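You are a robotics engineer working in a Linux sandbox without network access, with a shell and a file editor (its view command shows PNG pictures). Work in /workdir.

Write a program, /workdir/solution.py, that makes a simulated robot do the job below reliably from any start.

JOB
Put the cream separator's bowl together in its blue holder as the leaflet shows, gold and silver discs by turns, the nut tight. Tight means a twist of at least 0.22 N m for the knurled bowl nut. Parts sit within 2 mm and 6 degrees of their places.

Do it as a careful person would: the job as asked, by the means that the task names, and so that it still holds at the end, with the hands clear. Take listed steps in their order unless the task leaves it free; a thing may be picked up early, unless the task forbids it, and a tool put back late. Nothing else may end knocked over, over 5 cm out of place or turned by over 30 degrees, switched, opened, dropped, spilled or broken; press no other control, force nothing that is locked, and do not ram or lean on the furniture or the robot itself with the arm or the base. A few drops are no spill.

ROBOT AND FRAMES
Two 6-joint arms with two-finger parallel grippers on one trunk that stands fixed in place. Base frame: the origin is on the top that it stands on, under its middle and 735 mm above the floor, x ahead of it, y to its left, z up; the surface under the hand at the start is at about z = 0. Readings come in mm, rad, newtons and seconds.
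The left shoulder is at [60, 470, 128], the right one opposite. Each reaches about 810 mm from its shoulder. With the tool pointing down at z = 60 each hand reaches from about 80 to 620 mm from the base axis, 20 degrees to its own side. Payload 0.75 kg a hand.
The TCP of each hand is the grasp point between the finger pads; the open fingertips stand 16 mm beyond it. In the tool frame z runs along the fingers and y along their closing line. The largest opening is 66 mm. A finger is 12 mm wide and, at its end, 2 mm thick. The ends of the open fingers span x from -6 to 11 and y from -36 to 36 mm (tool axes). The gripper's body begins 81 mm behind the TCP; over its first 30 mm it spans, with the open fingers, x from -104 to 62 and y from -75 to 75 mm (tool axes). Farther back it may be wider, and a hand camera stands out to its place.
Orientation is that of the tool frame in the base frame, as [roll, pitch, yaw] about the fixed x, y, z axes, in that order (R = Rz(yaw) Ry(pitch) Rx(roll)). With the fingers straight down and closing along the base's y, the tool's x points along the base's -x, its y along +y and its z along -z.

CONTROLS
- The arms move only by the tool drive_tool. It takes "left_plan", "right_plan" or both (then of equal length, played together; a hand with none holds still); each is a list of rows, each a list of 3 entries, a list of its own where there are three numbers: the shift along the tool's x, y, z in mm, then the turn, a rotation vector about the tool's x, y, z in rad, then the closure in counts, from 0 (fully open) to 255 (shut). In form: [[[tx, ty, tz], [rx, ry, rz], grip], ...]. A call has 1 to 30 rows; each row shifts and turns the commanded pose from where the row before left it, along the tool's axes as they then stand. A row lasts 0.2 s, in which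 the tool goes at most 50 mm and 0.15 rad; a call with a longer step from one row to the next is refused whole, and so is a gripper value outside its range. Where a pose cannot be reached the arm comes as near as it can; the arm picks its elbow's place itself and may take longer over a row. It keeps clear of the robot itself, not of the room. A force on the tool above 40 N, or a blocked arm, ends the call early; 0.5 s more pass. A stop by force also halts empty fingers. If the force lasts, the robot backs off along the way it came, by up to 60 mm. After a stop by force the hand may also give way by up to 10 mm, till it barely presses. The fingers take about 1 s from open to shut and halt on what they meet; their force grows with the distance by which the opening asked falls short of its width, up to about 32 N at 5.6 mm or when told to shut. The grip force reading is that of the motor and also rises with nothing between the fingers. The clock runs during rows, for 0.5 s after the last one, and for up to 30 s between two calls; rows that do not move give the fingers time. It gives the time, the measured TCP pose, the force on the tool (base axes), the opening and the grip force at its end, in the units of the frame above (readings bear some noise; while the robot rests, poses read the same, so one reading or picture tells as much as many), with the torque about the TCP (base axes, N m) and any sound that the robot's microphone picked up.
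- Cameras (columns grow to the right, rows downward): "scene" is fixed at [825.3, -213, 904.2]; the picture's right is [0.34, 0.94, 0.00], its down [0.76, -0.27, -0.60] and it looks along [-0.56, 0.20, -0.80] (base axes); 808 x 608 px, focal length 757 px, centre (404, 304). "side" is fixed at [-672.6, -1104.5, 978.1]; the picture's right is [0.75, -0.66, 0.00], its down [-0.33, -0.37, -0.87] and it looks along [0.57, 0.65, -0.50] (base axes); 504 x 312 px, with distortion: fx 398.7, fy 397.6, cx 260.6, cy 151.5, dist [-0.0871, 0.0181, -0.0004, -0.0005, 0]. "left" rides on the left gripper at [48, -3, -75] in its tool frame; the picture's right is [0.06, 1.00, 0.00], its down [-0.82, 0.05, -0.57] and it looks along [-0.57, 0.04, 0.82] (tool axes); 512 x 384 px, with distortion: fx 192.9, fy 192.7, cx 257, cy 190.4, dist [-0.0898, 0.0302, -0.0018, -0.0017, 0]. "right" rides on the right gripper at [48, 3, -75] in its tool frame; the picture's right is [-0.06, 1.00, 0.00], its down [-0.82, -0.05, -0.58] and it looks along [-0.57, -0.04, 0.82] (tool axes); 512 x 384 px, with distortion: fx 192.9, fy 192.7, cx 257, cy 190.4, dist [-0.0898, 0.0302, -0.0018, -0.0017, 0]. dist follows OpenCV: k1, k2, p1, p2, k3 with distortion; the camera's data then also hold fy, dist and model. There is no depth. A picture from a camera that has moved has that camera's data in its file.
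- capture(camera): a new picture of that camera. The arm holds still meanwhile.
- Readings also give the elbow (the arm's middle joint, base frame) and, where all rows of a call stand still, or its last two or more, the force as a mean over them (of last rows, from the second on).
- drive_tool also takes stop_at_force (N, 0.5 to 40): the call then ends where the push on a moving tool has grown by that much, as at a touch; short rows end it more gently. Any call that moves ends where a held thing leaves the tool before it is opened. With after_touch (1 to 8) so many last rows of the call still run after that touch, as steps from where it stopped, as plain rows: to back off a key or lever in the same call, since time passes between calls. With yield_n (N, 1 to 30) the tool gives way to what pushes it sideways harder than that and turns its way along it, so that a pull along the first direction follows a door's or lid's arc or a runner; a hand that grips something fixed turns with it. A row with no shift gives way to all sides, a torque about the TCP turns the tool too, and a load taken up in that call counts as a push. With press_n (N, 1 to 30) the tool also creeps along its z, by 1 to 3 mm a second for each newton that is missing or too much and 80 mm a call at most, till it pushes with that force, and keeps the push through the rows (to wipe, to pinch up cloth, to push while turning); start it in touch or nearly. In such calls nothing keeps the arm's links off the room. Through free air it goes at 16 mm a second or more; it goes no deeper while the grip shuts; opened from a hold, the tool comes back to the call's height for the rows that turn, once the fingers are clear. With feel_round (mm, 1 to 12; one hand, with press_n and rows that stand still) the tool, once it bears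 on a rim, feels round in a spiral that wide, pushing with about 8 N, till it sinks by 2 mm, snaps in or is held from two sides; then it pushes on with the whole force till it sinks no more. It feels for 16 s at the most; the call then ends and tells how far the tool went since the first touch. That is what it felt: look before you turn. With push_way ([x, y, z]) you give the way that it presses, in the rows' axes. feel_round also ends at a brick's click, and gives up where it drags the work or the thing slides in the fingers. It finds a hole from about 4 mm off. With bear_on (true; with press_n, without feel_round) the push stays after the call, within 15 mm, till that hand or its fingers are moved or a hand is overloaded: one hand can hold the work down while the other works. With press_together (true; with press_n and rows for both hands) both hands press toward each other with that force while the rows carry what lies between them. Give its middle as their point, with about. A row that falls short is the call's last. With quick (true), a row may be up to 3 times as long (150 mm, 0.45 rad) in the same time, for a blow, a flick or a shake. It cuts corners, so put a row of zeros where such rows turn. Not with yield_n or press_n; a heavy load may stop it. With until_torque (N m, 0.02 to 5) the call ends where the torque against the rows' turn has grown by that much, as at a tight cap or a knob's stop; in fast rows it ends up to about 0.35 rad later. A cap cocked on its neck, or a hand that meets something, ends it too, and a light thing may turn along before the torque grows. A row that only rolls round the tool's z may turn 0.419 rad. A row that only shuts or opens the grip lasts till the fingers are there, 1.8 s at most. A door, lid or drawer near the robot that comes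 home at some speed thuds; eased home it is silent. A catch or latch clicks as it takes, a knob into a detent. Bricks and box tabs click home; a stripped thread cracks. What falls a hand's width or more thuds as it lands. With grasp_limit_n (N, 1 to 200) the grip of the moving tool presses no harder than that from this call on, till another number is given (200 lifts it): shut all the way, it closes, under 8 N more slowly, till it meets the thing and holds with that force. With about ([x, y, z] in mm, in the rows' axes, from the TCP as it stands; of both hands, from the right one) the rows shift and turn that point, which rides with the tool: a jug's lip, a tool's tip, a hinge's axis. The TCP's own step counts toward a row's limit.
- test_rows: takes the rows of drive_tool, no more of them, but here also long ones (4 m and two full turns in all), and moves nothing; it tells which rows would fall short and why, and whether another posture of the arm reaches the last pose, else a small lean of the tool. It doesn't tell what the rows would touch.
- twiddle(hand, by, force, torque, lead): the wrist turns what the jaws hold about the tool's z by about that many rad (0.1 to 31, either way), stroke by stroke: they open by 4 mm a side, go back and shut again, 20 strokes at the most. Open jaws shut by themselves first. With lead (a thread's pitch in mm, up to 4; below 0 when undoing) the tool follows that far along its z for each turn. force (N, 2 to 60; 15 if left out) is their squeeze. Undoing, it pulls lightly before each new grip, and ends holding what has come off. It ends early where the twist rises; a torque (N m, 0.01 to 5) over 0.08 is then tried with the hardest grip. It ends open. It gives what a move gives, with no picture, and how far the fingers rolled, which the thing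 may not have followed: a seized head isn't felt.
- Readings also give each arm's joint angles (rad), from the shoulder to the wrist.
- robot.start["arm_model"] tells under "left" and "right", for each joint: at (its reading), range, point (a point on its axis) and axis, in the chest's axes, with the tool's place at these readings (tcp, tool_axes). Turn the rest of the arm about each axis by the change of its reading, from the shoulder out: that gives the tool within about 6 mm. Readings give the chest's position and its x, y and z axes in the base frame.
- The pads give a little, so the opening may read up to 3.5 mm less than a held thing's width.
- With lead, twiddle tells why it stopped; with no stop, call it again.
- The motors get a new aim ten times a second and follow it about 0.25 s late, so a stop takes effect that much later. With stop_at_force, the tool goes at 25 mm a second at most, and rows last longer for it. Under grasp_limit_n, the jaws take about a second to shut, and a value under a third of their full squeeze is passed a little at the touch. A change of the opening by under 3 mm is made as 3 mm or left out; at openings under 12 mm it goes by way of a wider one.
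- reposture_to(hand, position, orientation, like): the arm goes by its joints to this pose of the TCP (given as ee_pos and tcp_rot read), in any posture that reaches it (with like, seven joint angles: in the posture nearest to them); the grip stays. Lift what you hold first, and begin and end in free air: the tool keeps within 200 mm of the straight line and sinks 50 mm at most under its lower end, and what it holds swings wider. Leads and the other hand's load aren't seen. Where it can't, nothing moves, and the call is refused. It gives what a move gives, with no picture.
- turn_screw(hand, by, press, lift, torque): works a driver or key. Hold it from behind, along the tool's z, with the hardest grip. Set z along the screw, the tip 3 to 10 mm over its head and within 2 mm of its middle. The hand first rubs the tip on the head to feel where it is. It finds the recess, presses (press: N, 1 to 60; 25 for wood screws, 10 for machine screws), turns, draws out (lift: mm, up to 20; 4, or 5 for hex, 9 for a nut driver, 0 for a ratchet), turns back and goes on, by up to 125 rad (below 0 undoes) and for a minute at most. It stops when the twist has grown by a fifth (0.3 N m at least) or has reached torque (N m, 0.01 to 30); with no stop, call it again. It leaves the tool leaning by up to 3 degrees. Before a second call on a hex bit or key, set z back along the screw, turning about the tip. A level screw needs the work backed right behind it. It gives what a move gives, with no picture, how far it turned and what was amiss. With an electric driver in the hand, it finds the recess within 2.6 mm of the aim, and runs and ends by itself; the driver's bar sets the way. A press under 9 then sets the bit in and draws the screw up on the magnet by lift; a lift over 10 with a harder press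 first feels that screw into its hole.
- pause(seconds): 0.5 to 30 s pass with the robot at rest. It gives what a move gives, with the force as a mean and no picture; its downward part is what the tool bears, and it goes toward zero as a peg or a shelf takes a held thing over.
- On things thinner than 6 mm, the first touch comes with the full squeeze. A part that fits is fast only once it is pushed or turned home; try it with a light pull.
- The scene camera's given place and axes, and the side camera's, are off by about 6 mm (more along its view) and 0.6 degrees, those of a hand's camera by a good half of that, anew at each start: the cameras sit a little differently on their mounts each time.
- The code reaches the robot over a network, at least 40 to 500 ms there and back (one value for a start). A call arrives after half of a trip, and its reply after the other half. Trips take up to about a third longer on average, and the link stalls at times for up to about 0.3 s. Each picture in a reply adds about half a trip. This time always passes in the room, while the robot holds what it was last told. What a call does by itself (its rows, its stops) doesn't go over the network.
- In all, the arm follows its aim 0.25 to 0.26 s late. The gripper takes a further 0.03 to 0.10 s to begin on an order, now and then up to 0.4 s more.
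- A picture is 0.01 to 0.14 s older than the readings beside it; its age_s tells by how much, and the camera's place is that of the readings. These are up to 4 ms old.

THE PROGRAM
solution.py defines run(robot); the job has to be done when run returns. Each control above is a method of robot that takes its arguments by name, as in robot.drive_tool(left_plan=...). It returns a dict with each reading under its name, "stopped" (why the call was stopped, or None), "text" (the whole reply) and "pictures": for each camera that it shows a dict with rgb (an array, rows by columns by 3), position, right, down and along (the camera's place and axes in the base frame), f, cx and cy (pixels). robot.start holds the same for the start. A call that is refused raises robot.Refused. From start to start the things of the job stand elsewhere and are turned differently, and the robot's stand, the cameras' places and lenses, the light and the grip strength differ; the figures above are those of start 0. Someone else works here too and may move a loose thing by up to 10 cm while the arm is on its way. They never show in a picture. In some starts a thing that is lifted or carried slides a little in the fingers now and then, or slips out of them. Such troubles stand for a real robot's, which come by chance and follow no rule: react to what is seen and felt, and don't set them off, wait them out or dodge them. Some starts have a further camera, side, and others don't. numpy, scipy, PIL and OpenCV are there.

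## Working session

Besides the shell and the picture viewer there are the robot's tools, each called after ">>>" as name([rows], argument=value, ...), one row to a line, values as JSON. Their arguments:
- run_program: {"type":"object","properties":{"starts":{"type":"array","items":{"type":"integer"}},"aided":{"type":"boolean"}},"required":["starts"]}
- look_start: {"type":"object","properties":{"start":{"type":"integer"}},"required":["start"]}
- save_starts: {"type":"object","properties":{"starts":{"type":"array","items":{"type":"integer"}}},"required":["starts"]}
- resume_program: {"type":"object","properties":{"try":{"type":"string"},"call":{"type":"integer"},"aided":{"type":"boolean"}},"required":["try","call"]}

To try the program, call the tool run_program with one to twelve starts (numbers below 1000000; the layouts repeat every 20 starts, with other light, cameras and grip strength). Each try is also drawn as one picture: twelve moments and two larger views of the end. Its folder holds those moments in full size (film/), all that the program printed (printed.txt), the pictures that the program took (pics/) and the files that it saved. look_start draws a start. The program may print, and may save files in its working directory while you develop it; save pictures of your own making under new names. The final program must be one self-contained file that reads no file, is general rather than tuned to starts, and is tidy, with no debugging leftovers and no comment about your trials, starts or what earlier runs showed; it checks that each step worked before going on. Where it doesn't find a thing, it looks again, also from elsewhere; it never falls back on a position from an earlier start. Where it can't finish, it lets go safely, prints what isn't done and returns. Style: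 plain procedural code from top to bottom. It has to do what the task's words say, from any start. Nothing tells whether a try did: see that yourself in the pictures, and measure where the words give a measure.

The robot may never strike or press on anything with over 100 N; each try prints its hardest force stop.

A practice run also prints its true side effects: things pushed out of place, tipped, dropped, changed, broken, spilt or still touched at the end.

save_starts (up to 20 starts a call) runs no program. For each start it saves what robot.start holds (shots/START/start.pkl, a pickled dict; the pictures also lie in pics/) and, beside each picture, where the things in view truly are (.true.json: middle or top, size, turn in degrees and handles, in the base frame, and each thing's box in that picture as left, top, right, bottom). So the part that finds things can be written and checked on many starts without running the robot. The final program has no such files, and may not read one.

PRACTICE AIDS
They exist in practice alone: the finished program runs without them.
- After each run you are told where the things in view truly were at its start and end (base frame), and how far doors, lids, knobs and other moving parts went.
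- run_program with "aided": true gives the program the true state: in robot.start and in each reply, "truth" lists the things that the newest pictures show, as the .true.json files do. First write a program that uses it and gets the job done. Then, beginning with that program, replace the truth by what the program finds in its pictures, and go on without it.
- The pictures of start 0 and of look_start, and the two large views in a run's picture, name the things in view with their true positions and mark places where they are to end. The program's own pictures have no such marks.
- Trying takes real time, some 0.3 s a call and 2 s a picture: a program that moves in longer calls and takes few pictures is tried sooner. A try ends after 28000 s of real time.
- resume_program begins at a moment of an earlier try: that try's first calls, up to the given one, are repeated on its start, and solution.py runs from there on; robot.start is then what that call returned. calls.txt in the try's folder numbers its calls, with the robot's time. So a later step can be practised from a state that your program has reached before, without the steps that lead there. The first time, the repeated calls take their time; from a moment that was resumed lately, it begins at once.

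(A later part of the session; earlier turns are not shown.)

View /workdir/dev/v.png

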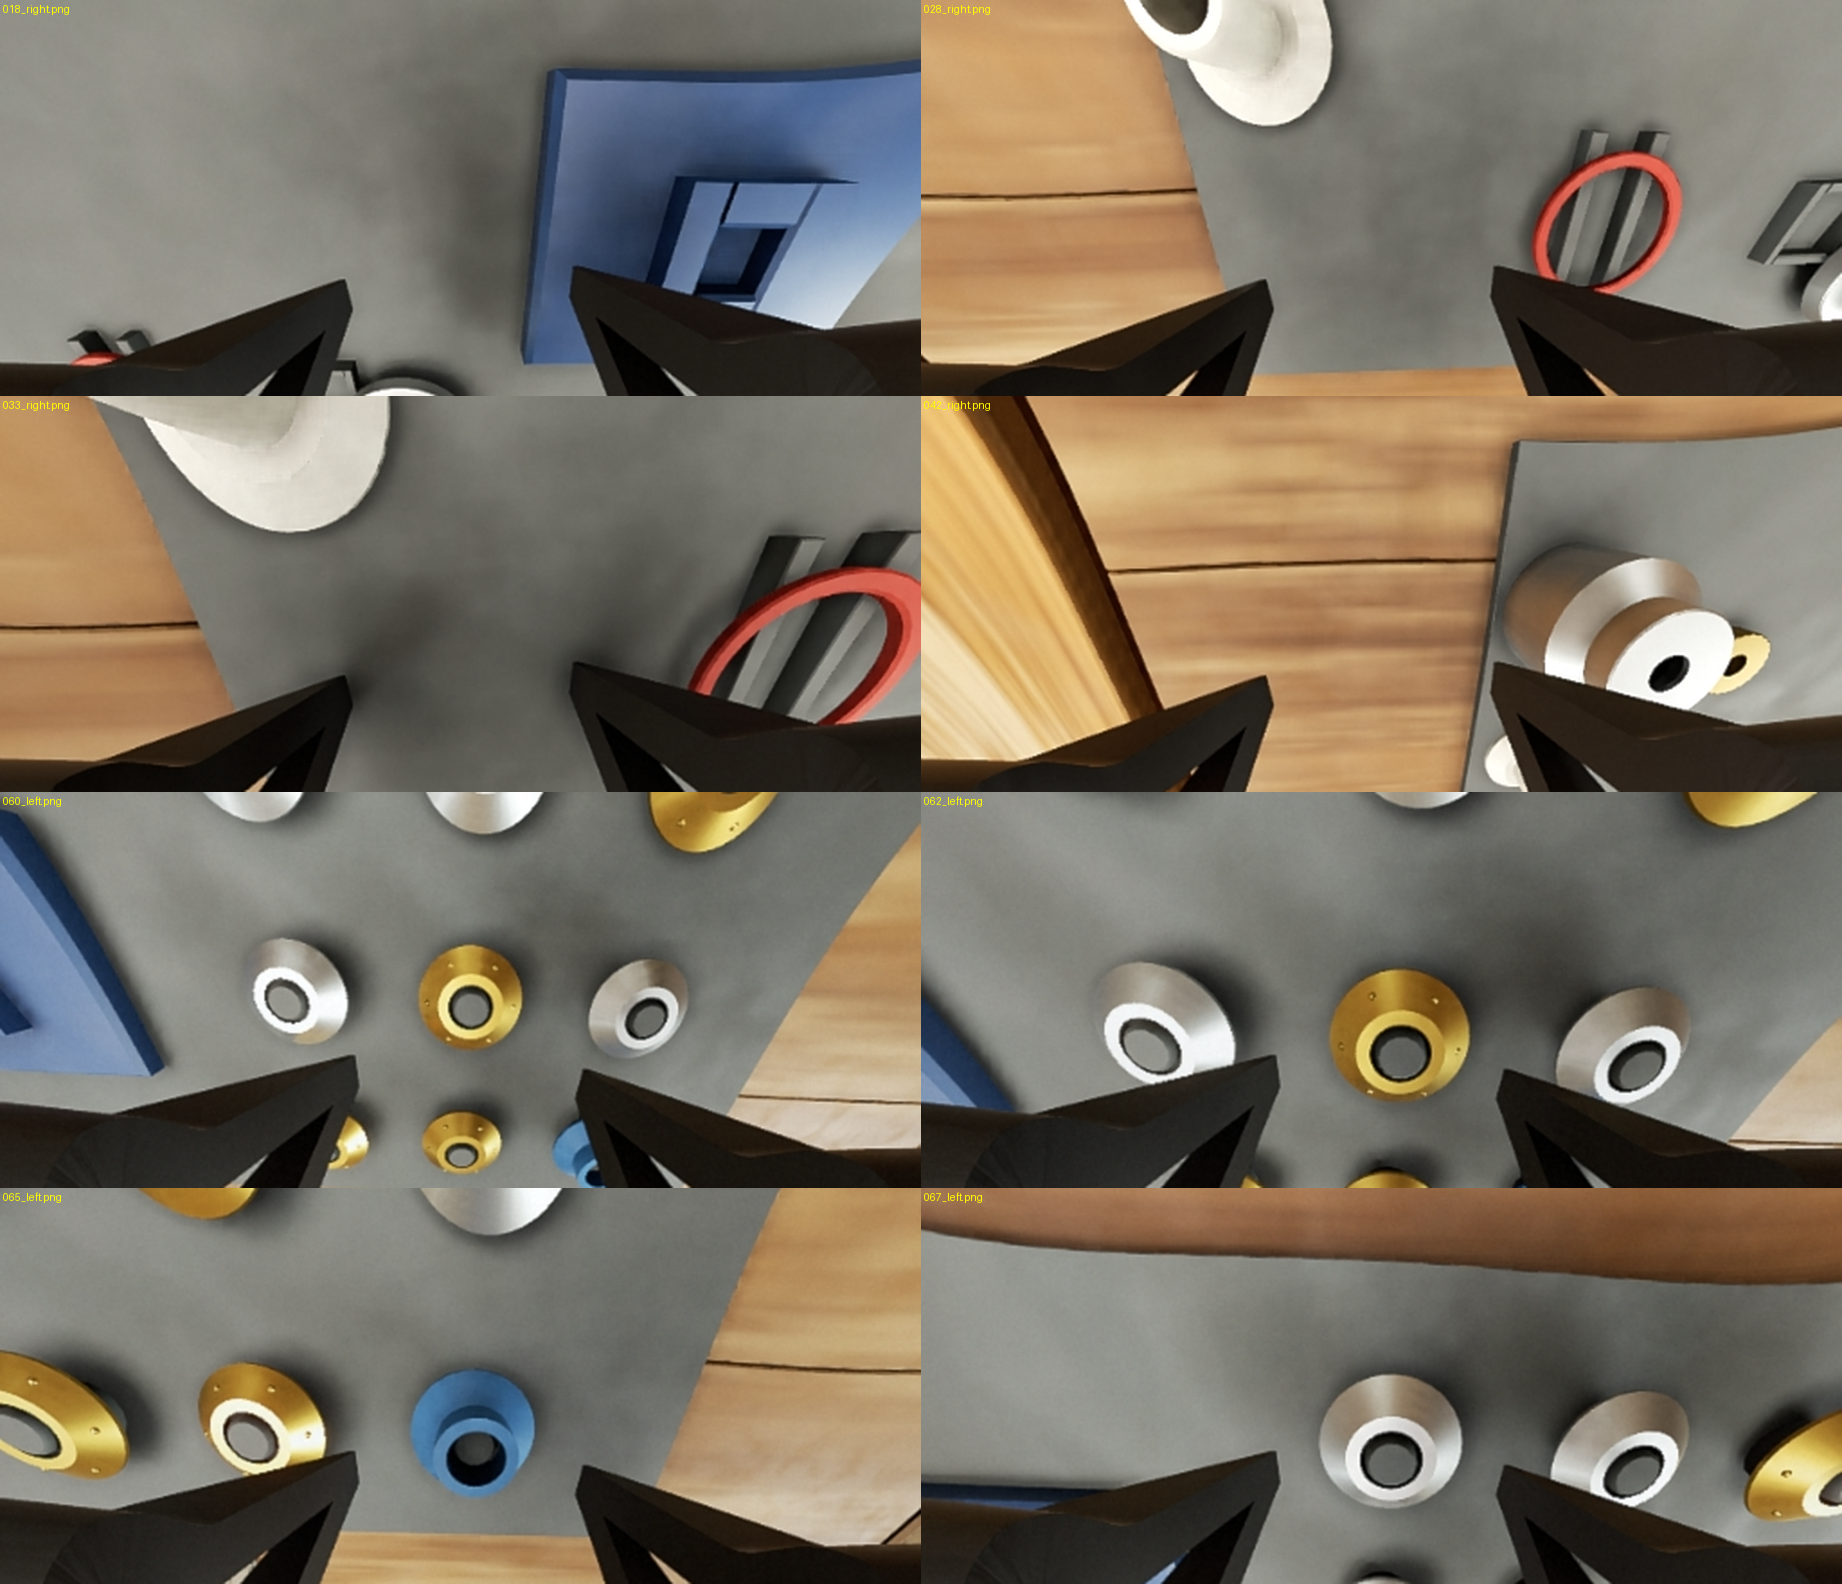

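```bash
cd /workdir; cat > dev/lib.py <<'EOF'
import numpy as np, pickle, cv2, json
from scipy.spatial.transform import Rotation as Rot
np.set_printoptions(precision=2, suppress=True, linewidth=200)
J=[0,1,3,4,5,6]
DOWN=np.diag([-1.,1.,-1.])
def rot(v): return cv2.Rodrigues(np.asarray(v,float))[0]
def rvec(R): return Rot.from_matrix(R).as_rotvec()
def rz(a): return rot([0,0,a])
def ry(a): return rot([0,a,0])
def rx(a): return rot([a,0,0])
def pose(p,R=np.eye(3)):
    T=np.eye(4); T[:3,:3]=R; T[:3,3]=p; return T
inv=np.linalg.inv
def reading(r,h): return pose(r[h+'_ee_pos'],Rot.from_euler('xyz',r[h+'_tcp_rot']).as_matrix())
def make_arm(st,h):
    m=st['arm_model'][h]; c=np.array([0,0,128.])
    ax=np.array(m['axis'])[J]; ax/=np.linalg.norm(ax,axis=1)[:,None]
    u,_,vt=np.linalg.svd(np.array(m['tool_axes']).T)
    return dict(at=np.array(m['at'])[J],axis=ax,point=np.array(m['point'])[J]+c,range=np.array(m['range'])[J],home=pose(np.array(m['tcp'])+c,u@vt))
def fk(a,q,jac=False):
    T=np.eye(4); ax=[];pt=[]
    for k in range(6):
        ax.append(T[:3,:3]@a['axis'][k]); pt.append(T[:3,:3]@a['point'][k]+T[:3,3])
        R=rot(a['axis'][k]*(q[k]-a['at'][k]))
        T=T@pose(a['point'][k]-R@a['point'][k],R)
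    T=T@a['home']
    if not jac: return T
    ax=np.array(ax);pt=np.array(pt)
    return T,np.vstack([np.cross(ax,T[:3,3]-pt).T,ax.T]),ax,pt
def ik(a,T,q):
    q=np.array(q,float)
    for i in range(60):
        F,Jm,_,_=fk(a,q,True)
        e=np.r_[T[:3,3]-F[:3,3],200*rvec(T[:3,:3]@F[:3,:3].T)]
        if np.abs(e).max()<1e-3: return q
        Jm[3:]*=200
        d=np.linalg.solve(Jm.T@Jm+1.0*np.eye(6),Jm.T@e)
        q+=d*min(1,0.3/np.abs(d).max())
    return None
def joints(r,h): return np.array(r[h+'_joint angles'])[J]
def okq(a,q): return q is not None and (q>a['range'][:,0]+0.02).all() and (q<a['range'][:,1]-0.02).all() and q[2]>0.4
SH={'left':np.array([60,470.]),'right':np.array([60,-470.])}
def az(h,p): return np.arctan2(p[1]-SH[h][1],p[0]-SH[h][0])
def tool(p,yaw,tilt,spin=0): return pose(p,rz(yaw)@ry(-tilt)@DOWN@rz(spin))
def campose(pic):
    u,_,vt=np.linalg.svd(np.array([pic['right'],pic['down'],pic['along']]).T)
    return pose(pic['position'],u@vt)
def project(pic,P):
    x=P[...,0]/P[...,2]; y=P[...,1]/P[...,2]
    k1,k2,p1,p2,k3=pic.get('dist',np.zeros(5))
    r2=x*x+y*y; s=1+r2*(k1+r2*(k2+r2*k3))
    return np.stack([pic['f']*(x*s+2*p1*x*y+p2*(r2+2*x*x))+pic['cx'],pic.get('fy',pic['f'])*(y*s+p1*(r2+2*y*y)+2*p2*x*y)+pic['cy']],-1)
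def rays(pic,uv):
    K=np.array([[pic['f'],0,pic['cx']],[0,pic.get('fy',pic['f']),pic['cy']],[0,0,1]])
    u=cv2.undistortPointsIter(np.asarray(uv,float).reshape(-1,1,2),K,np.asarray(pic.get('dist',np.zeros(5)),float),None,None,(3,40,1e-9)).reshape(-1,2)
    return np.c_[u,np.ones(len(u))]
def xf(T,P): return P@T[:3,:3].T+T[:3,3]

class Dev:
    def __init__(s,robot):
        s.robot=robot; s.last=robot.start; s.log=[]; st=robot.start
        s.arm={h:make_arm(st,h) for h in SH}
        s.cmd={h:reading(st,h) for h in SH}
        s.q={h:joints(st,h) for h in SH}
        s.grip={h:0 for h in SH}
        s.log.append(dict(kind='start',r=st))
    def path(s,h,T,step=40,turn=0.14):
        T0=s.cmd[h]; rv=rvec(T0[:3,:3].T@T[:3,:3]); d=T[:3,3]-T0[:3,3]
        n=int(max(1,np.ceil(np.linalg.norm(d)/step),np.ceil(np.linalg.norm(rv)/turn)))
        return [pose(T0[:3,3]+d*(i+1)/n,T0[:3,:3]@rot(rv*(i+1)/n)) for i in range(n)]
    def jpath(s,h,q,step=40,turn=0.13):
        q0=s.q[h]; n=1
        while True:
            P=[fk(s.arm[h],q0+(q-q0)*i/n) for i in range(n+1)]
            D=[inv(a)@b for a,b in zip(P,P[1:])]
            if all(np.linalg.norm(x[:3,3])<step and np.linalg.norm(rvec(x[:3,:3]))<turn for x in D): return P[1:]
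            n+=1
    def play(s,h,P,still=1,tag=None,quiet=False,**kw):
        q=s.q[h]
        for T in P:
            q=ik(s.arm[h],T,q)
            if not okq(s.arm[h],q): print('unreachable',h,T[:3,3],q); return None
        rows=[];T0=s.cmd[h]
        for T in P:
            D=inv(T0)@T; T0=T
            rows.append([D[:3,3].tolist(),rvec(D[:3,:3]).tolist(),s.grip[h]])
        rows+=[[[0,0,0],[0,0,0],s.grip[h]]]*still
        while rows:
            r=s.robot.drive_tool(**{h+'_plan':rows[:30]},**kw); rows=rows[30:]
            if r['stopped']: break
        s.last=r; s.cmd[h]=P[-1]; s.q[h]=q
        M=reading(r,h)
        if r['stopped']:
            print('STOP',r['stopped']); s.cmd[h]=M; s.q[h]=ik(s.arm[h],M,joints(r,h))
        s.log.append(dict(kind='move',h=h,path=P,qc=q,r=r,tag=tag))
        if not quiet: print(h,tag,P[-1][:3,3],'err',M[:3,3]-P[-1][:3,3],'dq',1000*(ik(s.arm[h],M,joints(r,h))-q).round(4),r[h+'_ft_force'],r[h+'_width'])
        return r
    def go(s,h,T,step=40,**kw): return s.play(h,s.path(h,T,step),**kw)
    def snap(s,c,tag=None):
        r=s.robot.capture(camera=c)
        s.log.append(dict(kind='pic',c=c,pic=r['pictures'][c],r=s.last,truth=r.get('truth'),tag=tag)); return r
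    def save(s): pickle.dump(s.log,open('log.pkl','wb'))
EOF
cat > solution.py <<'EOF'
import sys; sys.path.insert(0,'/workdir/dev')
from lib import *
def run(robot):
    d=Dev(robot)
    tr={}
    for t in robot.start['truth']: tr.setdefault(t['name'],np.array(t['centre']))
    H=tr['separator bowl holder']; print(H)
    park={'left':tool([330,380,250],-0.3,0),'right':tool([330,-380,250],0.3,0)}
    for h in SH: d.go(h,park[h])
    for h in ('left','right'):
        sg=1 if h=='right' else -1
        a=az(h,H); u=np.array([np.cos(a),np.sin(a),0]); up=np.array([0,0,1.])
        base=np.array([H[0],H[1],0])
        for back,z,tilt,spin in [(60,200,0.15,0),(60,150,0.15,0),(60,100,0.15,0),(60,150,0.15,0),(60,200,0.15,0),(0,150,0.35,0),(0,100,0.35,0),(0,70,0.35,0),(0,100,0.35,0),(40,90,0.6,0),(40,150,0.6,0),(60,170,0.15,0.7),(60,170,0.15,-0.7),(60,170,0.15,0)]:
            if d.go(h,tool(base-back*u+z*up,a,tilt,spin),tag='holder'): d.snap(h,'holder')
        if h=='left':
            for x,y,z,tilt,spin in [(340,170,160,0,0),(340,255,160,0,0),(340,255,100,0,0),(340,255,160,0,0),(250,255,130,0,0),(430,255,130,0.4,0),(340,255,130,0.4,0),(250,340,130,0,0),(250,340,130,0.4,0),(340,255,160,0,1.2),(340,255,160,0,-1.2),(340,255,160,0,0)]:
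                p=[x,H[1]+y,z]
                if d.go(h,tool(p,az(h,p),tilt,spin),tag='discs'): d.snap(h,'discs')
        d.go(h,park[h])
    d.snap('scene')
    d.save()
EOF
```

```text
(no output)
```

>>> run_program(starts=[0,3,8,18], aided=true)

```text
start 0: the program ran to its end; ended at 80 s after 85 calls; force stops 0; side effects: none; picture: runs/003_start0/film.png
truly, at the start (base frame, mm): bowl spindle middle [464.0, -147.0, 64.0], turned 66.0 degrees; sealing ring middle [415.0, -260.0, 22.0], turned -90.0 degrees; milk distributor middle [353.0, -391.0, 39.0], turned -34.0 degrees; pipped disc middle [340.0, 270.0, 32.0], turned -90.0 degrees; plain disc middle [250.0, 185.0, 32.0], turned -90.0 degrees; pipped disc middle [250.0, 355.0, 32.0], turned -90.0 degrees; plain disc middle [340.0, 185.0, 32.0], turned -90.0 degrees; pipped disc middle [430.0, 270.0, 32.0], turned -90.0 degrees; plain disc middle [340.0, 355.0, 32.0], turned -90.0 degrees; pipped disc middle [430.0, 185.0, 32.0], turned -90.0 degrees; plain disc middle [250.0, 270.0, 32.0], turned -90.0 degrees; necked top disc middle [430.0, 355.0, 39.0], turned -90.0 degrees; bowl hood middle [261.0, -390.0, 46.0], turned 38.0 degrees; knurled bowl nut middle [285.0, -295.0, 18.0], turned -90.0 degrees; separator bowl holder middle [335.0, 15.0, 24.0], turned -90.0 degrees; separator parts board middle [345.0, 15.0, 20.0], turned -90.0 degrees
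truly, at the end (base frame, mm): bowl spindle middle [464.0, -147.0, 64.0], turned 66.0 degrees; sealing ring middle [415.0, -260.0, 22.0], turned -90.0 degrees; milk distributor middle [353.0, -391.0, 39.0], turned -34.0 degrees; pipped disc middle [340.0, 270.0, 32.0], turned -90.0 degrees; plain disc middle [250.0, 185.0, 32.0], turned -90.0 degrees; pipped disc middle [250.0, 355.0, 32.0], turned -90.0 degrees; plain disc middle [340.0, 185.0, 32.0], turned -90.0 degrees; pipped disc middle [430.0, 270.0, 32.0], turned -90.0 degrees; plain disc middle [340.0, 355.0, 32.0], turned -90.0 degrees; pipped disc middle [430.0, 185.0, 32.0], turned -90.0 degrees; plain disc middle [250.0, 270.0, 32.0], turned -90.0 degrees; necked top disc middle [430.0, 355.0, 39.0], turned -90.0 degrees; bowl hood middle [261.0, -390.0, 46.0], turned 38.0 degrees; knurled bowl nut middle [285.0, -295.0, 18.0], turned -90.0 degrees; separator parts board middle [345.0, 15.0, 20.0], turned -90.0 degrees; separator bowl holder middle [335.0, 15.0, 24.0], turned -90.0 degrees
1.1  0.6  0.8] dq [-1.4 -4.3  0.7  4.5  5.6 -2. ] [5.4, -2.3, 0.1] 66.0
left discs [250. 355. 130.] err [ 2.5 -1.9  1.2] dq [ -4.5   2.6  -6.2   7.1  -6.3 -11.1] [4.9, -4.7, 0.9] 66.0
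left discs [250. 355. 130.] err [ 0.9 -0.4  1. ] dq [-14.6  -1.1  -1.2  20.3  -3.4 -24.7] [3.2, -2.5, 2.8] 66.0
left discs [340. 270. 160.] err [-1.3  3.4  2.1] dq [-10.6 -12.1   7.1   8.3   3.7  -3.8] [-5.4, 4.0, -2.9] 66.0
left discs [340. 270. 160.] err [-1.   0.8  1.6] dq [-2.7 -8.7  4.8  4.4 -1.5 -1.8] [1.2, -1.2, 0.7] 66.0
left discs [340. 270. 160.] err [-1.8  1.5  1.5] dq [-2.  -9.9  6.5  2.7  1.4 10. ] [-3.2, 2.5, -1.0] 66.0
left None [330. 380. 250.] err [-2.8 -1.3 -6.7] dq [ -0.1  -1.9  24.2  10.8 -12.5  -5.2] [0.8, -0.6, -2.8] 66.0
right holder [305.41 -37.19 200.  ] err [ 0.59 -4.51 -0.4 ] dq [ -4.8 -14.6  24.   -1.8  -9.4   1.8] [-5.8, -8.6, -3.5] 66.0
right holder [305.41 -37.19 150.  ] err [ 2.29 -2.01  4.9 ] dq [ -5.2 -14.1   7.1  -2.   -7.    2.7] [0.9, 0.9, 4.0] 66.0
right holder [305.41 -37.19 100.  ] err [ 2.99 -1.11  5.6 ] dq [ -5.6 -10.9  -0.5  -2.1  -0.6   2.6] [0.3, 1.8, 3.0] 66.0
right holder [305.41 -37.19 150.  ] err [  0.99  -0.61 -10.5 ] dq [-1.7 21.7 -1.3 -1.7  3.5  1.2] [0.5, -2.2, -4.4] 66.0
right holder [305.41 -37.19 200.  ] err [  0.79   0.29 -10.9 ] dq [ 0.4 21.9 -0.4 -3.8  4.5  2.2] [-0.9, -1.7, -5.0] 66.0
right holder [335.  15. 150.] err [3.  1.5 6.1] dq [ -0.7   4.5 -26.5  -8.3  15.9   3.2] [0.3, 0.6, 3.3] 66.0
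right holder [335.  15. 100.] err [3.3 1.9 3.7] dq [ -2.    3.  -15.6  -4.9   3.6   1.2] [0.2, 1.2, 3.3] 66.0
right holder [335.  15.  70.] err [3.6 1.6 3.1] dq [ -2.4   2.8 -13.7  -6.3   2.9   2. ] [0.3, 2.7, 3.5] 66.0
right holder [335.  15. 100.] err [ -0.8  -3.9 -17.3] dq [-0.2 22.4 14.6 -6.9 -5.   4.1] [1.3, -1.4, -4.5] 66.0
right holder [315.27 -19.8   90.  ] err [ 0.83  1.7  -8.2 ] dq [  1.2  24.1 -14.1  -5.7   9.1   0.6] [6.1, 8.2, -2.6] 66.0
right holder [315.27 -19.8  150.  ] err [ -1.77  -1.8  -14.  ] dq [ 2.9 19.8  8.9 -6.8  2.2  3.1] [0.6, -1.5, -4.6] 66.0
right holder [305.41 -37.19 170.  ] err [-3.81 -1.01 -0.1 ] dq [ 8.6 -5.1  7.6 -7.3  4.7 -2.1] [-5.9, -9.8, -3.2] 66.0
right holder [305.41 -37.19 170.  ] err [-2.51 -0.81  0.1 ] dq [ 5.2 -2.9  3.6 -4.   5.2  6.3] [-4.6, -4.6, -1.3] 66.0
right holder [305.41 -37.19 170.  ] err [-2.11  0.59  1.3 ] dq [ 5.3 -0.7 -3.4 -2.7  6.1 -5.6] [1.2, 1.9, 1.3] 66.0
right None [ 330. -380.  250.] err [ 1.2  2.4 -3.9] dq [ -2.9   6.7   6.7  13.6 -11.6  -2.9] [5.3, 1.7, 1.8] 66.0

start 3: the program ran to its end; ended at 110 s after 85 calls; force stops 0; side effects: none; picture: runs/003_start3/film.png
truly, at the start (base frame, mm): bowl spindle middle [459.0, -94.0, 64.0], turned -40.0 degrees; sealing ring middle [415.0, -310.0, 22.0], turned -90.0 degrees; milk distributor middle [307.0, -433.0, 39.0], turned 68.0 degrees; pipped disc middle [340.0, 220.0, 32.0], turned -90.0 degrees; plain disc middle [250.0, 135.0, 32.0], turned -90.0 degrees; pipped disc middle [250.0, 305.0, 32.0], turned -90.0 degrees; plain disc middle [340.0, 135.0, 32.0], turned -90.0 degrees; pipped disc middle [430.0, 220.0, 32.0], turned -90.0 degrees; plain disc middle [340.0, 305.0, 32.0], turned -90.0 degrees; pipped disc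 middle [430.0, 135.0, 32.0], turned -90.0 degrees; plain disc middle [250.0, 220.0, 32.0], turned -90.0 degrees; necked top disc middle [430.0, 305.0, 39.0], turned -90.0 degrees; bowl hood middle [222.0, -207.0, 46.0], turned -67.0 degrees; knurled bowl nut middle [292.0, -302.0, 18.0], turned 45.0 degrees; separator bowl holder middle [335.0, -35.0, 24.0], turned -90.0 degrees; separator parts board middle [345.0, -35.0, 20.0], turned -90.0 degrees
truly, at the end (base frame, mm): bowl spindle middle [459.0, -94.0, 64.0], turned -40.0 degrees; sealing ring middle [415.0, -310.0, 22.0], turned -90.0 degrees; milk distributor middle [307.0, -433.0, 39.0], turned 68.0 degrees; pipped disc middle [340.0, 220.0, 32.0], turned -90.0 degrees; plain disc middle [250.0, 135.0, 32.0], turned -90.0 degrees; pipped disc middle [250.0, 305.0, 32.0], turned -90.0 degrees; plain disc middle [340.0, 135.0, 32.0], turned -90.0 degrees; pipped disc middle [430.0, 220.0, 32.0], turned -90.0 degrees; plain disc middle [340.0, 305.0, 32.0], turned -90.0 degrees; pipped disc middle [430.0, 135.0, 32.0], turned -90.0 degrees; plain disc middle [250.0, 220.0, 32.0], turned -90.0 degrees; necked top disc middle [430.0, 305.0, 39.0], turned -90.0 degrees; bowl hood middle [222.0, -207.0, 46.0], turned -67.0 degrees; knurled bowl nut middle [292.0, -302.0, 18.0], turned 45.0 degrees; separator bowl holder middle [335.0, -35.0, 24.0], turned -90.0 degrees; separator parts board middle [345.0, -35.0, 20.0], turned -90.0 degrees
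0. 220. 130.] err [ 3.9 -0.3 -1.9] dq [ -9.4  14.4  -9.9   8.6  -0.5 -11.9] [5.9, -4.9, 0.0] 66.0
left discs [250. 305. 130.] err [ 1.3 -1.9  0.3] dq [ -0.6   1.1  -2.    3.9  -8.  -12.5] [3.4, -4.8, 0.1] 66.0
left discs [250. 305. 130.] err [ 0.8 -0.3  1.2] dq [ -4.7  -3.5   0.1   6.   -4.6 -10.7] [4.5, -3.4, 1.6] 66.0
left discs [340. 220. 160.] err [ 1.   3.1 -0.1] dq [-11.7  -8.3  11.    7.3  -9.3  -2. ] [-5.2, 4.1, -2.3] 66.0
left discs [340. 220. 160.] err [0.3 2.5 0.5] dq [ -8.2  -6.1   6.1   5.2  -1.8 -17.9] [-0.6, 2.3, -0.4] 66.0
left discs [340. 220. 160.] err [1.  2.4 0.4] dq [-7.4 -6.2  6.5  1.6 -5.4  2.5] [0.2, 0.8, 0.2] 66.0
left None [330. 380. 250.] err [-2.3  0.6 -4.3] dq [ -5.6  -0.7  15.    8.7  -2.5 -10.7] [0.1, -1.2, -3.7] 66.0
right holder [302.94 -85.72 200.  ] err [-1.54 -4.08  1.7 ] dq [ -2.9 -13.2  12.7   2.1   3.5  10.1] [-3.5, -7.4, -3.4] 66.0
right holder [302.94 -85.72 150.  ] err [0.86 0.22 6.4 ] dq [-1.4 -8.8 -7.9  0.2  5.7  8.9] [-0.3, 0.6, 4.0] 66.0
right holder [302.94 -85.72 100.  ] err [0.66 0.12 6.6 ] dq [ -1.3 -12.8  -2.9   0.5   3.6   6.8] [1.4, 0.5, 1.9] 66.0
right holder [302.94 -85.72 150.  ] err [ -0.64  -2.58 -11.2 ] dq [-2.2 14.6 14.7  0.9 -5.3  5.9] [0.8, -0.1, -4.1] 66.0
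right holder [302.94 -85.72 200.  ] err [ 0.16 -1.28 -9.  ] dq [-2.2 13.1  9.4  0.9 -0.5  5. ] [0.6, 0.5, -4.9] 66.0
right holder [335. -35. 150.] err [1.2 1.2 4.9] dq [ -1.3  -2.2 -11.4   1.8   5.6  -0.8] [-0.7, -0.3, 2.7] 66.0
right holder [335. -35. 100.] err [0.5 0.2 5.1] dq [-1.2 -8.9 -1.9  1.9  1.7 -1. ] [1.1, 0.3, 2.5] 66.0
right holder [335. -35.  70.] err [0.9 1.  5.9] dq [-0.  -8.2 -6.  -1.5  5.1  2.4] [0.8, -0.6, 3.3] 66.0
right holder [335. -35. 100.] err [ -2.1  -4.3 -12.1] dq [-1.2 11.9 18.2  0.7 -5.1 -0.2] [0.2, 1.4, -4.4] 66.0
right holder [313.63 -68.81  90.  ] err [ 1.37 -0.49 -3.3 ] dq [-2.9  9.2 -4.1 -0.6  3.9 -1.5] [5.0, 6.1, -2.2] 66.0
right holder [313.63 -68.81 150.  ] err [-1.63 -5.29 -9.3 ] dq [-4.1  2.1 23.1  4.1 -6.2 -1.4] [-0.8, 0.7, -4.1] 66.0
right holder [302.94 -85.72 170.  ] err [-2.94 -1.68 -0.6 ] dq [  4.  -10.5  17.   -1.1  -7.5 -11. ] [-4.0, -6.8, -2.5] 66.0
right holder [302.94 -85.72 170.  ] err [-2.44 -1.18 -0.2 ] dq [ 2.8 -7.3 11.   0.9 -3.1  3.6] [-1.8, -1.5, -1.0] 66.0
right holder [302.94 -85.72 170.  ] err [-2.04 -1.48 -0.2 ] dq [  2.1  -7.2  10.8  -0.1  -2.6 -10.3] [-3.6, -6.1, -2.1] 66.0
right None [ 330. -380.  250.] err [ 0.   0.  -2.4] dq [-9.6  4.7  3.6 13.7 -0.5 -9.5] [3.0, 1.7, -1.4] 66.0

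start 8: the program ran to its end; ended at 82 s after 85 calls; force stops 0; side effects: none; picture: runs/003_start8/film.png
truly, at the start (base frame, mm): bowl spindle middle [458.0, -167.0, 64.0], turned -158.0 degrees; sealing ring middle [415.0, -260.0, 22.0], turned -90.0 degrees; milk distributor middle [332.0, -368.0, 39.0], turned 51.0 degrees; pipped disc middle [340.0, 270.0, 32.0], turned -90.0 degrees; plain disc middle [250.0, 185.0, 32.0], turned -90.0 degrees; pipped disc middle [250.0, 355.0, 32.0], turned -90.0 degrees; plain disc middle [340.0, 185.0, 32.0], turned -90.0 degrees; pipped disc middle [430.0, 270.0, 32.0], turned -90.0 degrees; plain disc middle [340.0, 355.0, 32.0], turned -90.0 degrees; pipped disc middle [430.0, 185.0, 32.0], turned -90.0 degrees; plain disc middle [250.0, 270.0, 32.0], turned -90.0 degrees; necked top disc middle [430.0, 355.0, 39.0], turned -90.0 degrees; bowl hood middle [285.0, -220.0, 46.0], turned 18.0 degrees; knurled bowl nut middle [285.0, -295.0, 18.0], turned -90.0 degrees; separator bowl holder middle [335.0, 15.0, 24.0], turned -90.0 degrees; separator parts board middle [345.0, 15.0, 20.0], turned -90.0 degrees
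truly, at the end (base frame, mm): bowl spindle middle [458.0, -167.0, 64.0], turned -158.0 degrees; sealing ring middle [415.0, -260.0, 22.0], turned -90.0 degrees; milk distributor middle [332.0, -368.0, 39.0], turned 51.0 degrees; pipped disc middle [340.0, 270.0, 32.0], turned -90.0 degrees; plain disc middle [250.0, 185.0, 32.0], turned -90.0 degrees; pipped disc middle [250.0, 355.0, 32.0], turned -90.0 degrees; plain disc middle [340.0, 185.0, 32.0], turned -90.0 degrees; pipped disc middle [430.0, 270.0, 32.0], turned -90.0 degrees; plain disc middle [340.0, 355.0, 32.0], turned -90.0 degrees; pipped disc middle [430.0, 185.0, 32.0], turned -90.0 degrees; plain disc middle [250.0, 270.0, 32.0], turned -90.0 degrees; necked top disc middle [430.0, 355.0, 39.0], turned -90.0 degrees; bowl hood middle [285.0, -220.0, 46.0], turned 18.0 degrees; knurled bowl nut middle [285.0, -295.0, 18.0], turned -90.0 degrees; separator parts board middle [345.0, 15.0, 20.0], turned -90.0 degrees; separator bowl holder middle [335.0, 15.0, 24.0], turned -90.0 degrees
eft discs [340. 270. 130.] err [ 0.6 -0.3 -0.8] dq [-5.2  4.3 -1.9 12.2 -0.5 -8.4] [6.7, -4.4, 0.7] 66.1
left discs [250. 355. 130.] err [ 0.8 -2.8  1.2] dq [ 1.2 -2.4 -2.3  9.1 -7.3 -4.2] [2.9, -2.2, 1.3] 66.1
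left discs [250. 355. 130.] err [-0.1 -2.2  1.2] dq [ 4.1 -0.4 -2.6  6.6 -2.  -0.7] [4.3, -4.1, 2.8] 66.1
left discs [340. 270. 160.] err [-1.3  3.1 -0.5] dq [-10.2 -10.4  14.    8.9  -6.2  -3.7] [-5.8, 4.1, -2.8] 66.1
left discs [340. 270. 160.] err [-1.1  1.1 -0.3] dq [-3.7 -5.9  7.9  5.2 -3.9 -7.1] [-0.2, 1.2, -0.2] 66.1
left discs [340. 270. 160.] err [-1.2  1.  -0.1] dq [-3.6 -6.2  7.6  5.8 -3.4 -1.3] [-2.0, 1.4, 0.1] 66.1
left None [330. 380. 250.] err [-1.7  0.4 -7. ] dq [ -5.6   1.1  22.4   8.7 -11.6  -8.8] [-0.9, -0.6, -4.5] 66.1
right holder [305.41 -37.19 200.  ] err [-0.71 -2.81 -0.1 ] dq [-0.4 -8.8 13.7 -2.9 -1.9  9.2] [-4.1, -9.6, -3.9] 66.1
right holder [305.41 -37.19 150.  ] err [ 0.69 -0.11  5.4 ] dq [-0.4 -7.6 -5.2 -2.5  3.9  5.6] [1.5, 2.1, 3.5] 66.1
right holder [305.41 -37.19 100.  ] err [1.19 1.09 6.1 ] dq [ -0.1  -6.  -10.4  -2.5   7.4   5.2] [1.2, 0.4, 3.2] 66.1
right holder [305.41 -37.19 150.  ] err [ -0.61  -1.61 -10.6 ] dq [ 0.3 17.2  6.1 -2.2  2.7  5.3] [-0.6, -0.1, -3.9] 66.1
right holder [305.41 -37.19 200.  ] err [ -0.11  -0.71 -10.1 ] dq [ 0.4 15.1  7.8 -2.3  1.1  6. ] [-0.7, -0.7, -4.1] 66.1
right holder [335.  15. 150.] err [0.1 0.2 5.6] dq [ 1.1 -6.8 -5.8 -3.4  4.6  0.1] [-0.2, 0.8, 2.4] 66.1
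right holder [335.  15. 100.] err [0.5 0.2 7. ] dq [  0.9 -10.6  -3.8  -5.2   4.4  -0.5] [0.7, 0.8, 2.3] 66.1
right holder [335.  15.  70.] err [0.7 0.3 6.5] dq [  0.4 -10.9  -1.8  -4.4   2.6  -3.1] [1.2, 1.1, 2.7] 66.1
right holder [335.  15. 100.] err [ -1.2  -3.  -13.4] dq [ 0.4 17.5 10.5 -3.9 -1.  -1.8] [1.2, 2.6, -4.1] 66.1
right holder [315.27 -19.8   90.  ] err [ 1.63 -0.8  -6.1 ] dq [-2.5 13.5 -2.8 -5.9  1.2 -0.7] [5.8, 7.2, -1.7] 66.1
right holder [315.27 -19.8  150.  ] err [  0.03  -4.2  -11.7 ] dq [-2.3 10.  18.4 -7.7 -6.4  6.3] [-0.5, 0.4, -4.7] 66.1
right holder [305.41 -37.19 170.  ] err [-3.41 -1.51  1.3 ] dq [  8.3 -10.   11.   -9.7   1.    2.7] [-5.3, -7.3, -2.5] 66.1
right holder [305.41 -37.19 170.  ] err [-2.01  0.29  1.4 ] dq [ 5.1 -5.   3.3 -3.4 -1.   6.8] [0.7, 0.7, 1.3] 66.1
right holder [305.41 -37.19 170.  ] err [-2.51  0.09  1.4 ] dq [ 5.6 -4.6  2.6 -2.7  2.1 -5.4] [0.6, -0.5, 0.7] 66.1
right None [ 330. -380.  250.] err [ 0.3  0.3 -1.8] dq [ -9.6   2.1   4.1  14.6  -4.3 -11.4] [2.4, 0.6, 0.5] 66.1

start 18: the program ran to its end; ended at 103 s after 85 calls; force stops 0; side effects: none; picture: runs/003_start18/film.png
truly, at the start (base frame, mm): bowl spindle middle [474.0, -259.0, 64.0], turned 98.0 degrees; sealing ring middle [415.0, -360.0, 22.0], turned -90.0 degrees; milk distributor middle [342.0, -487.0, 39.0], turned 135.0 degrees; pipped disc middle [340.0, 170.0, 32.0], turned -90.0 degrees; plain disc middle [250.0, 85.0, 32.0], turned -90.0 degrees; pipped disc middle [250.0, 255.0, 32.0], turned -90.0 degrees; plain disc middle [340.0, 85.0, 32.0], turned -90.0 degrees; pipped disc middle [430.0, 170.0, 32.0], turned -90.0 degrees; plain disc middle [340.0, 255.0, 32.0], turned -90.0 degrees; pipped disc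 middle [430.0, 85.0, 32.0], turned -90.0 degrees; plain disc middle [250.0, 170.0, 32.0], turned -90.0 degrees; necked top disc middle [430.0, 255.0, 39.0], turned -90.0 degrees; bowl hood middle [237.0, -262.0, 46.0], turned 16.0 degrees; knurled bowl nut middle [301.0, -360.0, 18.0], turned 18.0 degrees; separator bowl holder middle [335.0, -85.0, 24.0], turned -90.0 degrees; separator parts board middle [345.0, -85.0, 20.0], turned -90.0 degrees
truly, at the end (base frame, mm): bowl spindle middle [474.0, -259.0, 64.0], turned 98.0 degrees; sealing ring middle [415.0, -360.0, 22.0], turned -90.0 degrees; milk distributor middle [342.0, -487.0, 39.0], turned 135.0 degrees; pipped disc middle [340.0, 170.0, 32.0], turned -90.0 degrees; plain disc middle [250.0, 85.0, 32.0], turned -90.0 degrees; pipped disc middle [250.0, 255.0, 32.0], turned -90.0 degrees; plain disc middle [340.0, 85.0, 32.0], turned -90.0 degrees; pipped disc middle [430.0, 170.0, 32.0], turned -90.0 degrees; plain disc middle [340.0, 255.0, 32.0], turned -90.0 degrees; pipped disc middle [430.0, 85.0, 32.0], turned -90.0 degrees; plain disc middle [250.0, 170.0, 32.0], turned -90.0 degrees; necked top disc middle [430.0, 255.0, 39.0], turned -90.0 degrees; bowl hood middle [237.0, -262.0, 46.0], turned 16.0 degrees; knurled bowl nut middle [301.0, -360.0, 18.0], turned 18.0 degrees; separator bowl holder middle [335.0, -85.0, 24.0], turned -90.0 degrees; separator parts board middle [345.0, -85.0, 20.0], turned -90.0 degrees
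70. 130.] err [-0.2 -0.8 -1.4] dq [ 0.2  2.2  2.9  4.4 -7.2  2.8] [4.4, -5.6, -1.9] 66.0
left discs [250. 255. 130.] err [ 2.8 -0.7  0.1] dq [-6.8  1.1 -1.5  1.7 -9.6 -2.9] [4.9, -5.5, -0.2] 66.0
left discs [250. 255. 130.] err [0.7 0.4 1. ] dq [-6.3 -4.8  2.   7.2 -4.1 -8.7] [4.9, -3.4, 1.7] 66.0
left discs [340. 170. 160.] err [-1.9  3.8  0.9] dq [ -5.9 -16.6  19.9   6.   -7.3   5.3] [-5.6, 5.6, -1.9] 66.0
left discs [340. 170. 160.] err [-0.9  2.1  0.9] dq [-3.5 -9.3  9.8  3.2 -3.1 -8.6] [-2.0, 2.5, -1.5] 66.0
left discs [340. 170. 160.] err [-0.9  1.9  1. ] dq [-3.3 -9.2  9.3  3.6 -3.2  9.3] [-3.1, 3.1, -1.6] 66.0
left None [330. 380. 250.] err [ 1.2  0.4 -1.5] dq [-13.6   2.9   2.3  15.6  -5.4 -11.4] [4.0, -2.6, 1.2] 66.0
right holder [ 300.13 -133.82  200.  ] err [ 0.47 -3.58 -1.7 ] dq [-6.3 -6.3 13.4  0.6 -4.2  6.4] [-4.7, -5.4, -2.7] 66.0
right holder [ 300.13 -133.82  150.  ] err [ 2.47 -0.98  4.3 ] dq [-6.6 -7.9 -3.2  0.8  0.1  5. ] [-0.6, 0.0, 2.6] 66.0
right holder [ 300.13 -133.82  100.  ] err [ 1.97 -0.08  4.2 ] dq [-4.5 -5.9 -6.2  1.2  5.1  2.8] [0.5, 0.0, 3.3] 66.0
right holder [ 300.13 -133.82  150.  ] err [ 0.07 -2.58 -9.3 ] dq [-4.3 14.5 10.8  1.2 -3.3  3.1] [0.6, 0.1, -4.3] 66.0
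right holder [ 300.13 -133.82  200.  ] err [ 0.37 -1.88 -8.1 ] dq [-3.9 13.7  7.3  1.1  3.   3.8] [1.1, 0.4, -3.8] 66.0
right holder [335. -85. 150.] err [ 1.9 -1.   5.7] dq [-3.  -6.8 -8.7 -4.3  9.5  2.4] [-0.6, 1.1, 2.9] 66.0
right holder [335. -85. 100.] err [3.1 0.9 5.9] dq [ -3.   -3.6 -14.1  -3.9   9.6   0.7] [0.2, 0.3, 2.1] 66.0
right holder [335. -85.  70.] err [3.4 1.2 6.6] dq [ -3.2  -5.  -15.2  -4.2  12.1   1. ] [-0.1, 1.1, 2.3] 66.0
right holder [335. -85. 100.] err [ 0.1 -3.2 -9.9] dq [-2.7 17.4  4.4 -4.6  3.3  2.4] [0.6, 0.0, -4.4] 66.0
right holder [ 311.75 -117.55   90.  ] err [ 2.15  1.85 -3.6 ] dq [ -1.7  18.6 -16.    0.9  11.5   1. ] [4.0, 6.1, -2.1] 66.0
right holder [ 311.75 -117.55  150.  ] err [ -1.35  -2.65 -10.3 ] dq [-0.7 13.5 12.  -1.2 -1.5 -0.5] [0.8, 1.0, -5.3] 66.0
right holder [ 300.13 -133.82  170.  ] err [-3.53 -1.08 -0.2 ] dq [ 7.7 -7.   9.3 -4.9  1.4 -2.3] [-3.9, -5.3, -2.0] 66.0
right holder [ 300.13 -133.82  170.  ] err [-1.53 -1.18 -0.8 ] dq [ 2.1 -3.7  7.2 -1.6 -0.6  6.8] [-3.3, -2.1, -0.6] 66.0
right holder [ 300.13 -133.82  170.  ] err [-1.23 -0.98 -0.6 ] dq [ 2.4 -1.4  3.4 -2.9  3.  -4.7] [-1.5, -2.2, -1.1] 66.0
right None [ 330. -380.  250.] err [-0.5 -0.3 -6.9] dq [-8.   7.5 16.  10.8 -7.6 -8.1] [0.1, -0.3, -4.3] 66.0
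```

```bash
cd /workdir; ls runs
```

```text
002_start0
003_start0
003_start18
003_start3
003_start8
```

```bash
cd /workdir; python3 - <<'EOF'
import sys; sys.path.insert(0,'dev')
from lib import *
from PIL import Image
L=pickle.load(open('runs/003_start8/log.pkl','rb'))
P=[e for e in L if e['kind']=='pic']
ims=[P[i]['pic']['rgb'][:220] for i in (1,2,7,9,28,33)]
W=np.vstack([np.hstack(ims[i:i+2]) for i in (0,2,4)])
Image.fromarray(W).resize((int(W.shape[1]*1.8),int(W.shape[0]*1.8)),Image.LANCZOS).save('dev/v.png')
print({k:v for k,v in P[0]['pic'].items() if k!='rgb'})
for e in P[:3]+P[-4:-1]:
    print(inv(reading(e['r'],e['c']))@campose(e['pic']))
EOF
```

```text
{'position': array([269.4, 117.4, 266.6]), 'right': array([ 0.82,  0.57, -0.01]), 'down': array([ 0.42, -0.59,  0.69]), 'along': array([ 0.39, -0.57, -0.73]), 'f': 192.9, 'cx': 257.0, 'cy': 190.4, 'fy': 192.7, 'dist': array([-0.09,  0.03, -0.  , -0.  ,  0.  ]), 'model': 'radial', 'age_s': 0.09}
[[  0.06  -0.82  -0.57  48.19]
 [  1.     0.05   0.04  -3.91]
 [ -0.    -0.57   0.82 -75.25]
 [  0.     0.     0.     1.  ]]
[[  0.06  -0.82  -0.57  48.55]
 [  1.     0.05   0.04  -4.07]
 [ -0.    -0.58   0.82 -75.13]
 [  0.     0.     0.     1.  ]]
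[[  0.06  -0.82  -0.57  48.2 ]
 [  1.     0.05   0.04  -4.07]
 [ -0.    -0.57   0.82 -75.19]
 [  0.     0.     0.     1.  ]]
[[ -0.06  -0.82  -0.57  47.78]
 [  1.    -0.05  -0.03   2.49]
 [ -0.    -0.57   0.82 -74.47]
 [  0.     0.     0.     1.  ]]
[[ -0.06  -0.82  -0.57  48.04]
 [  1.    -0.05  -0.04   2.38]
 [  0.    -0.58   0.82 -74.11]
 [  0.     0.     0.     1.  ]]
[[ -0.06  -0.82  -0.57  47.84]
 [  1.    -0.05  -0.03   2.11]
 [ -0.    -0.58   0.82 -74.39]
 [  0.     0.     0.     1.  ]]
```

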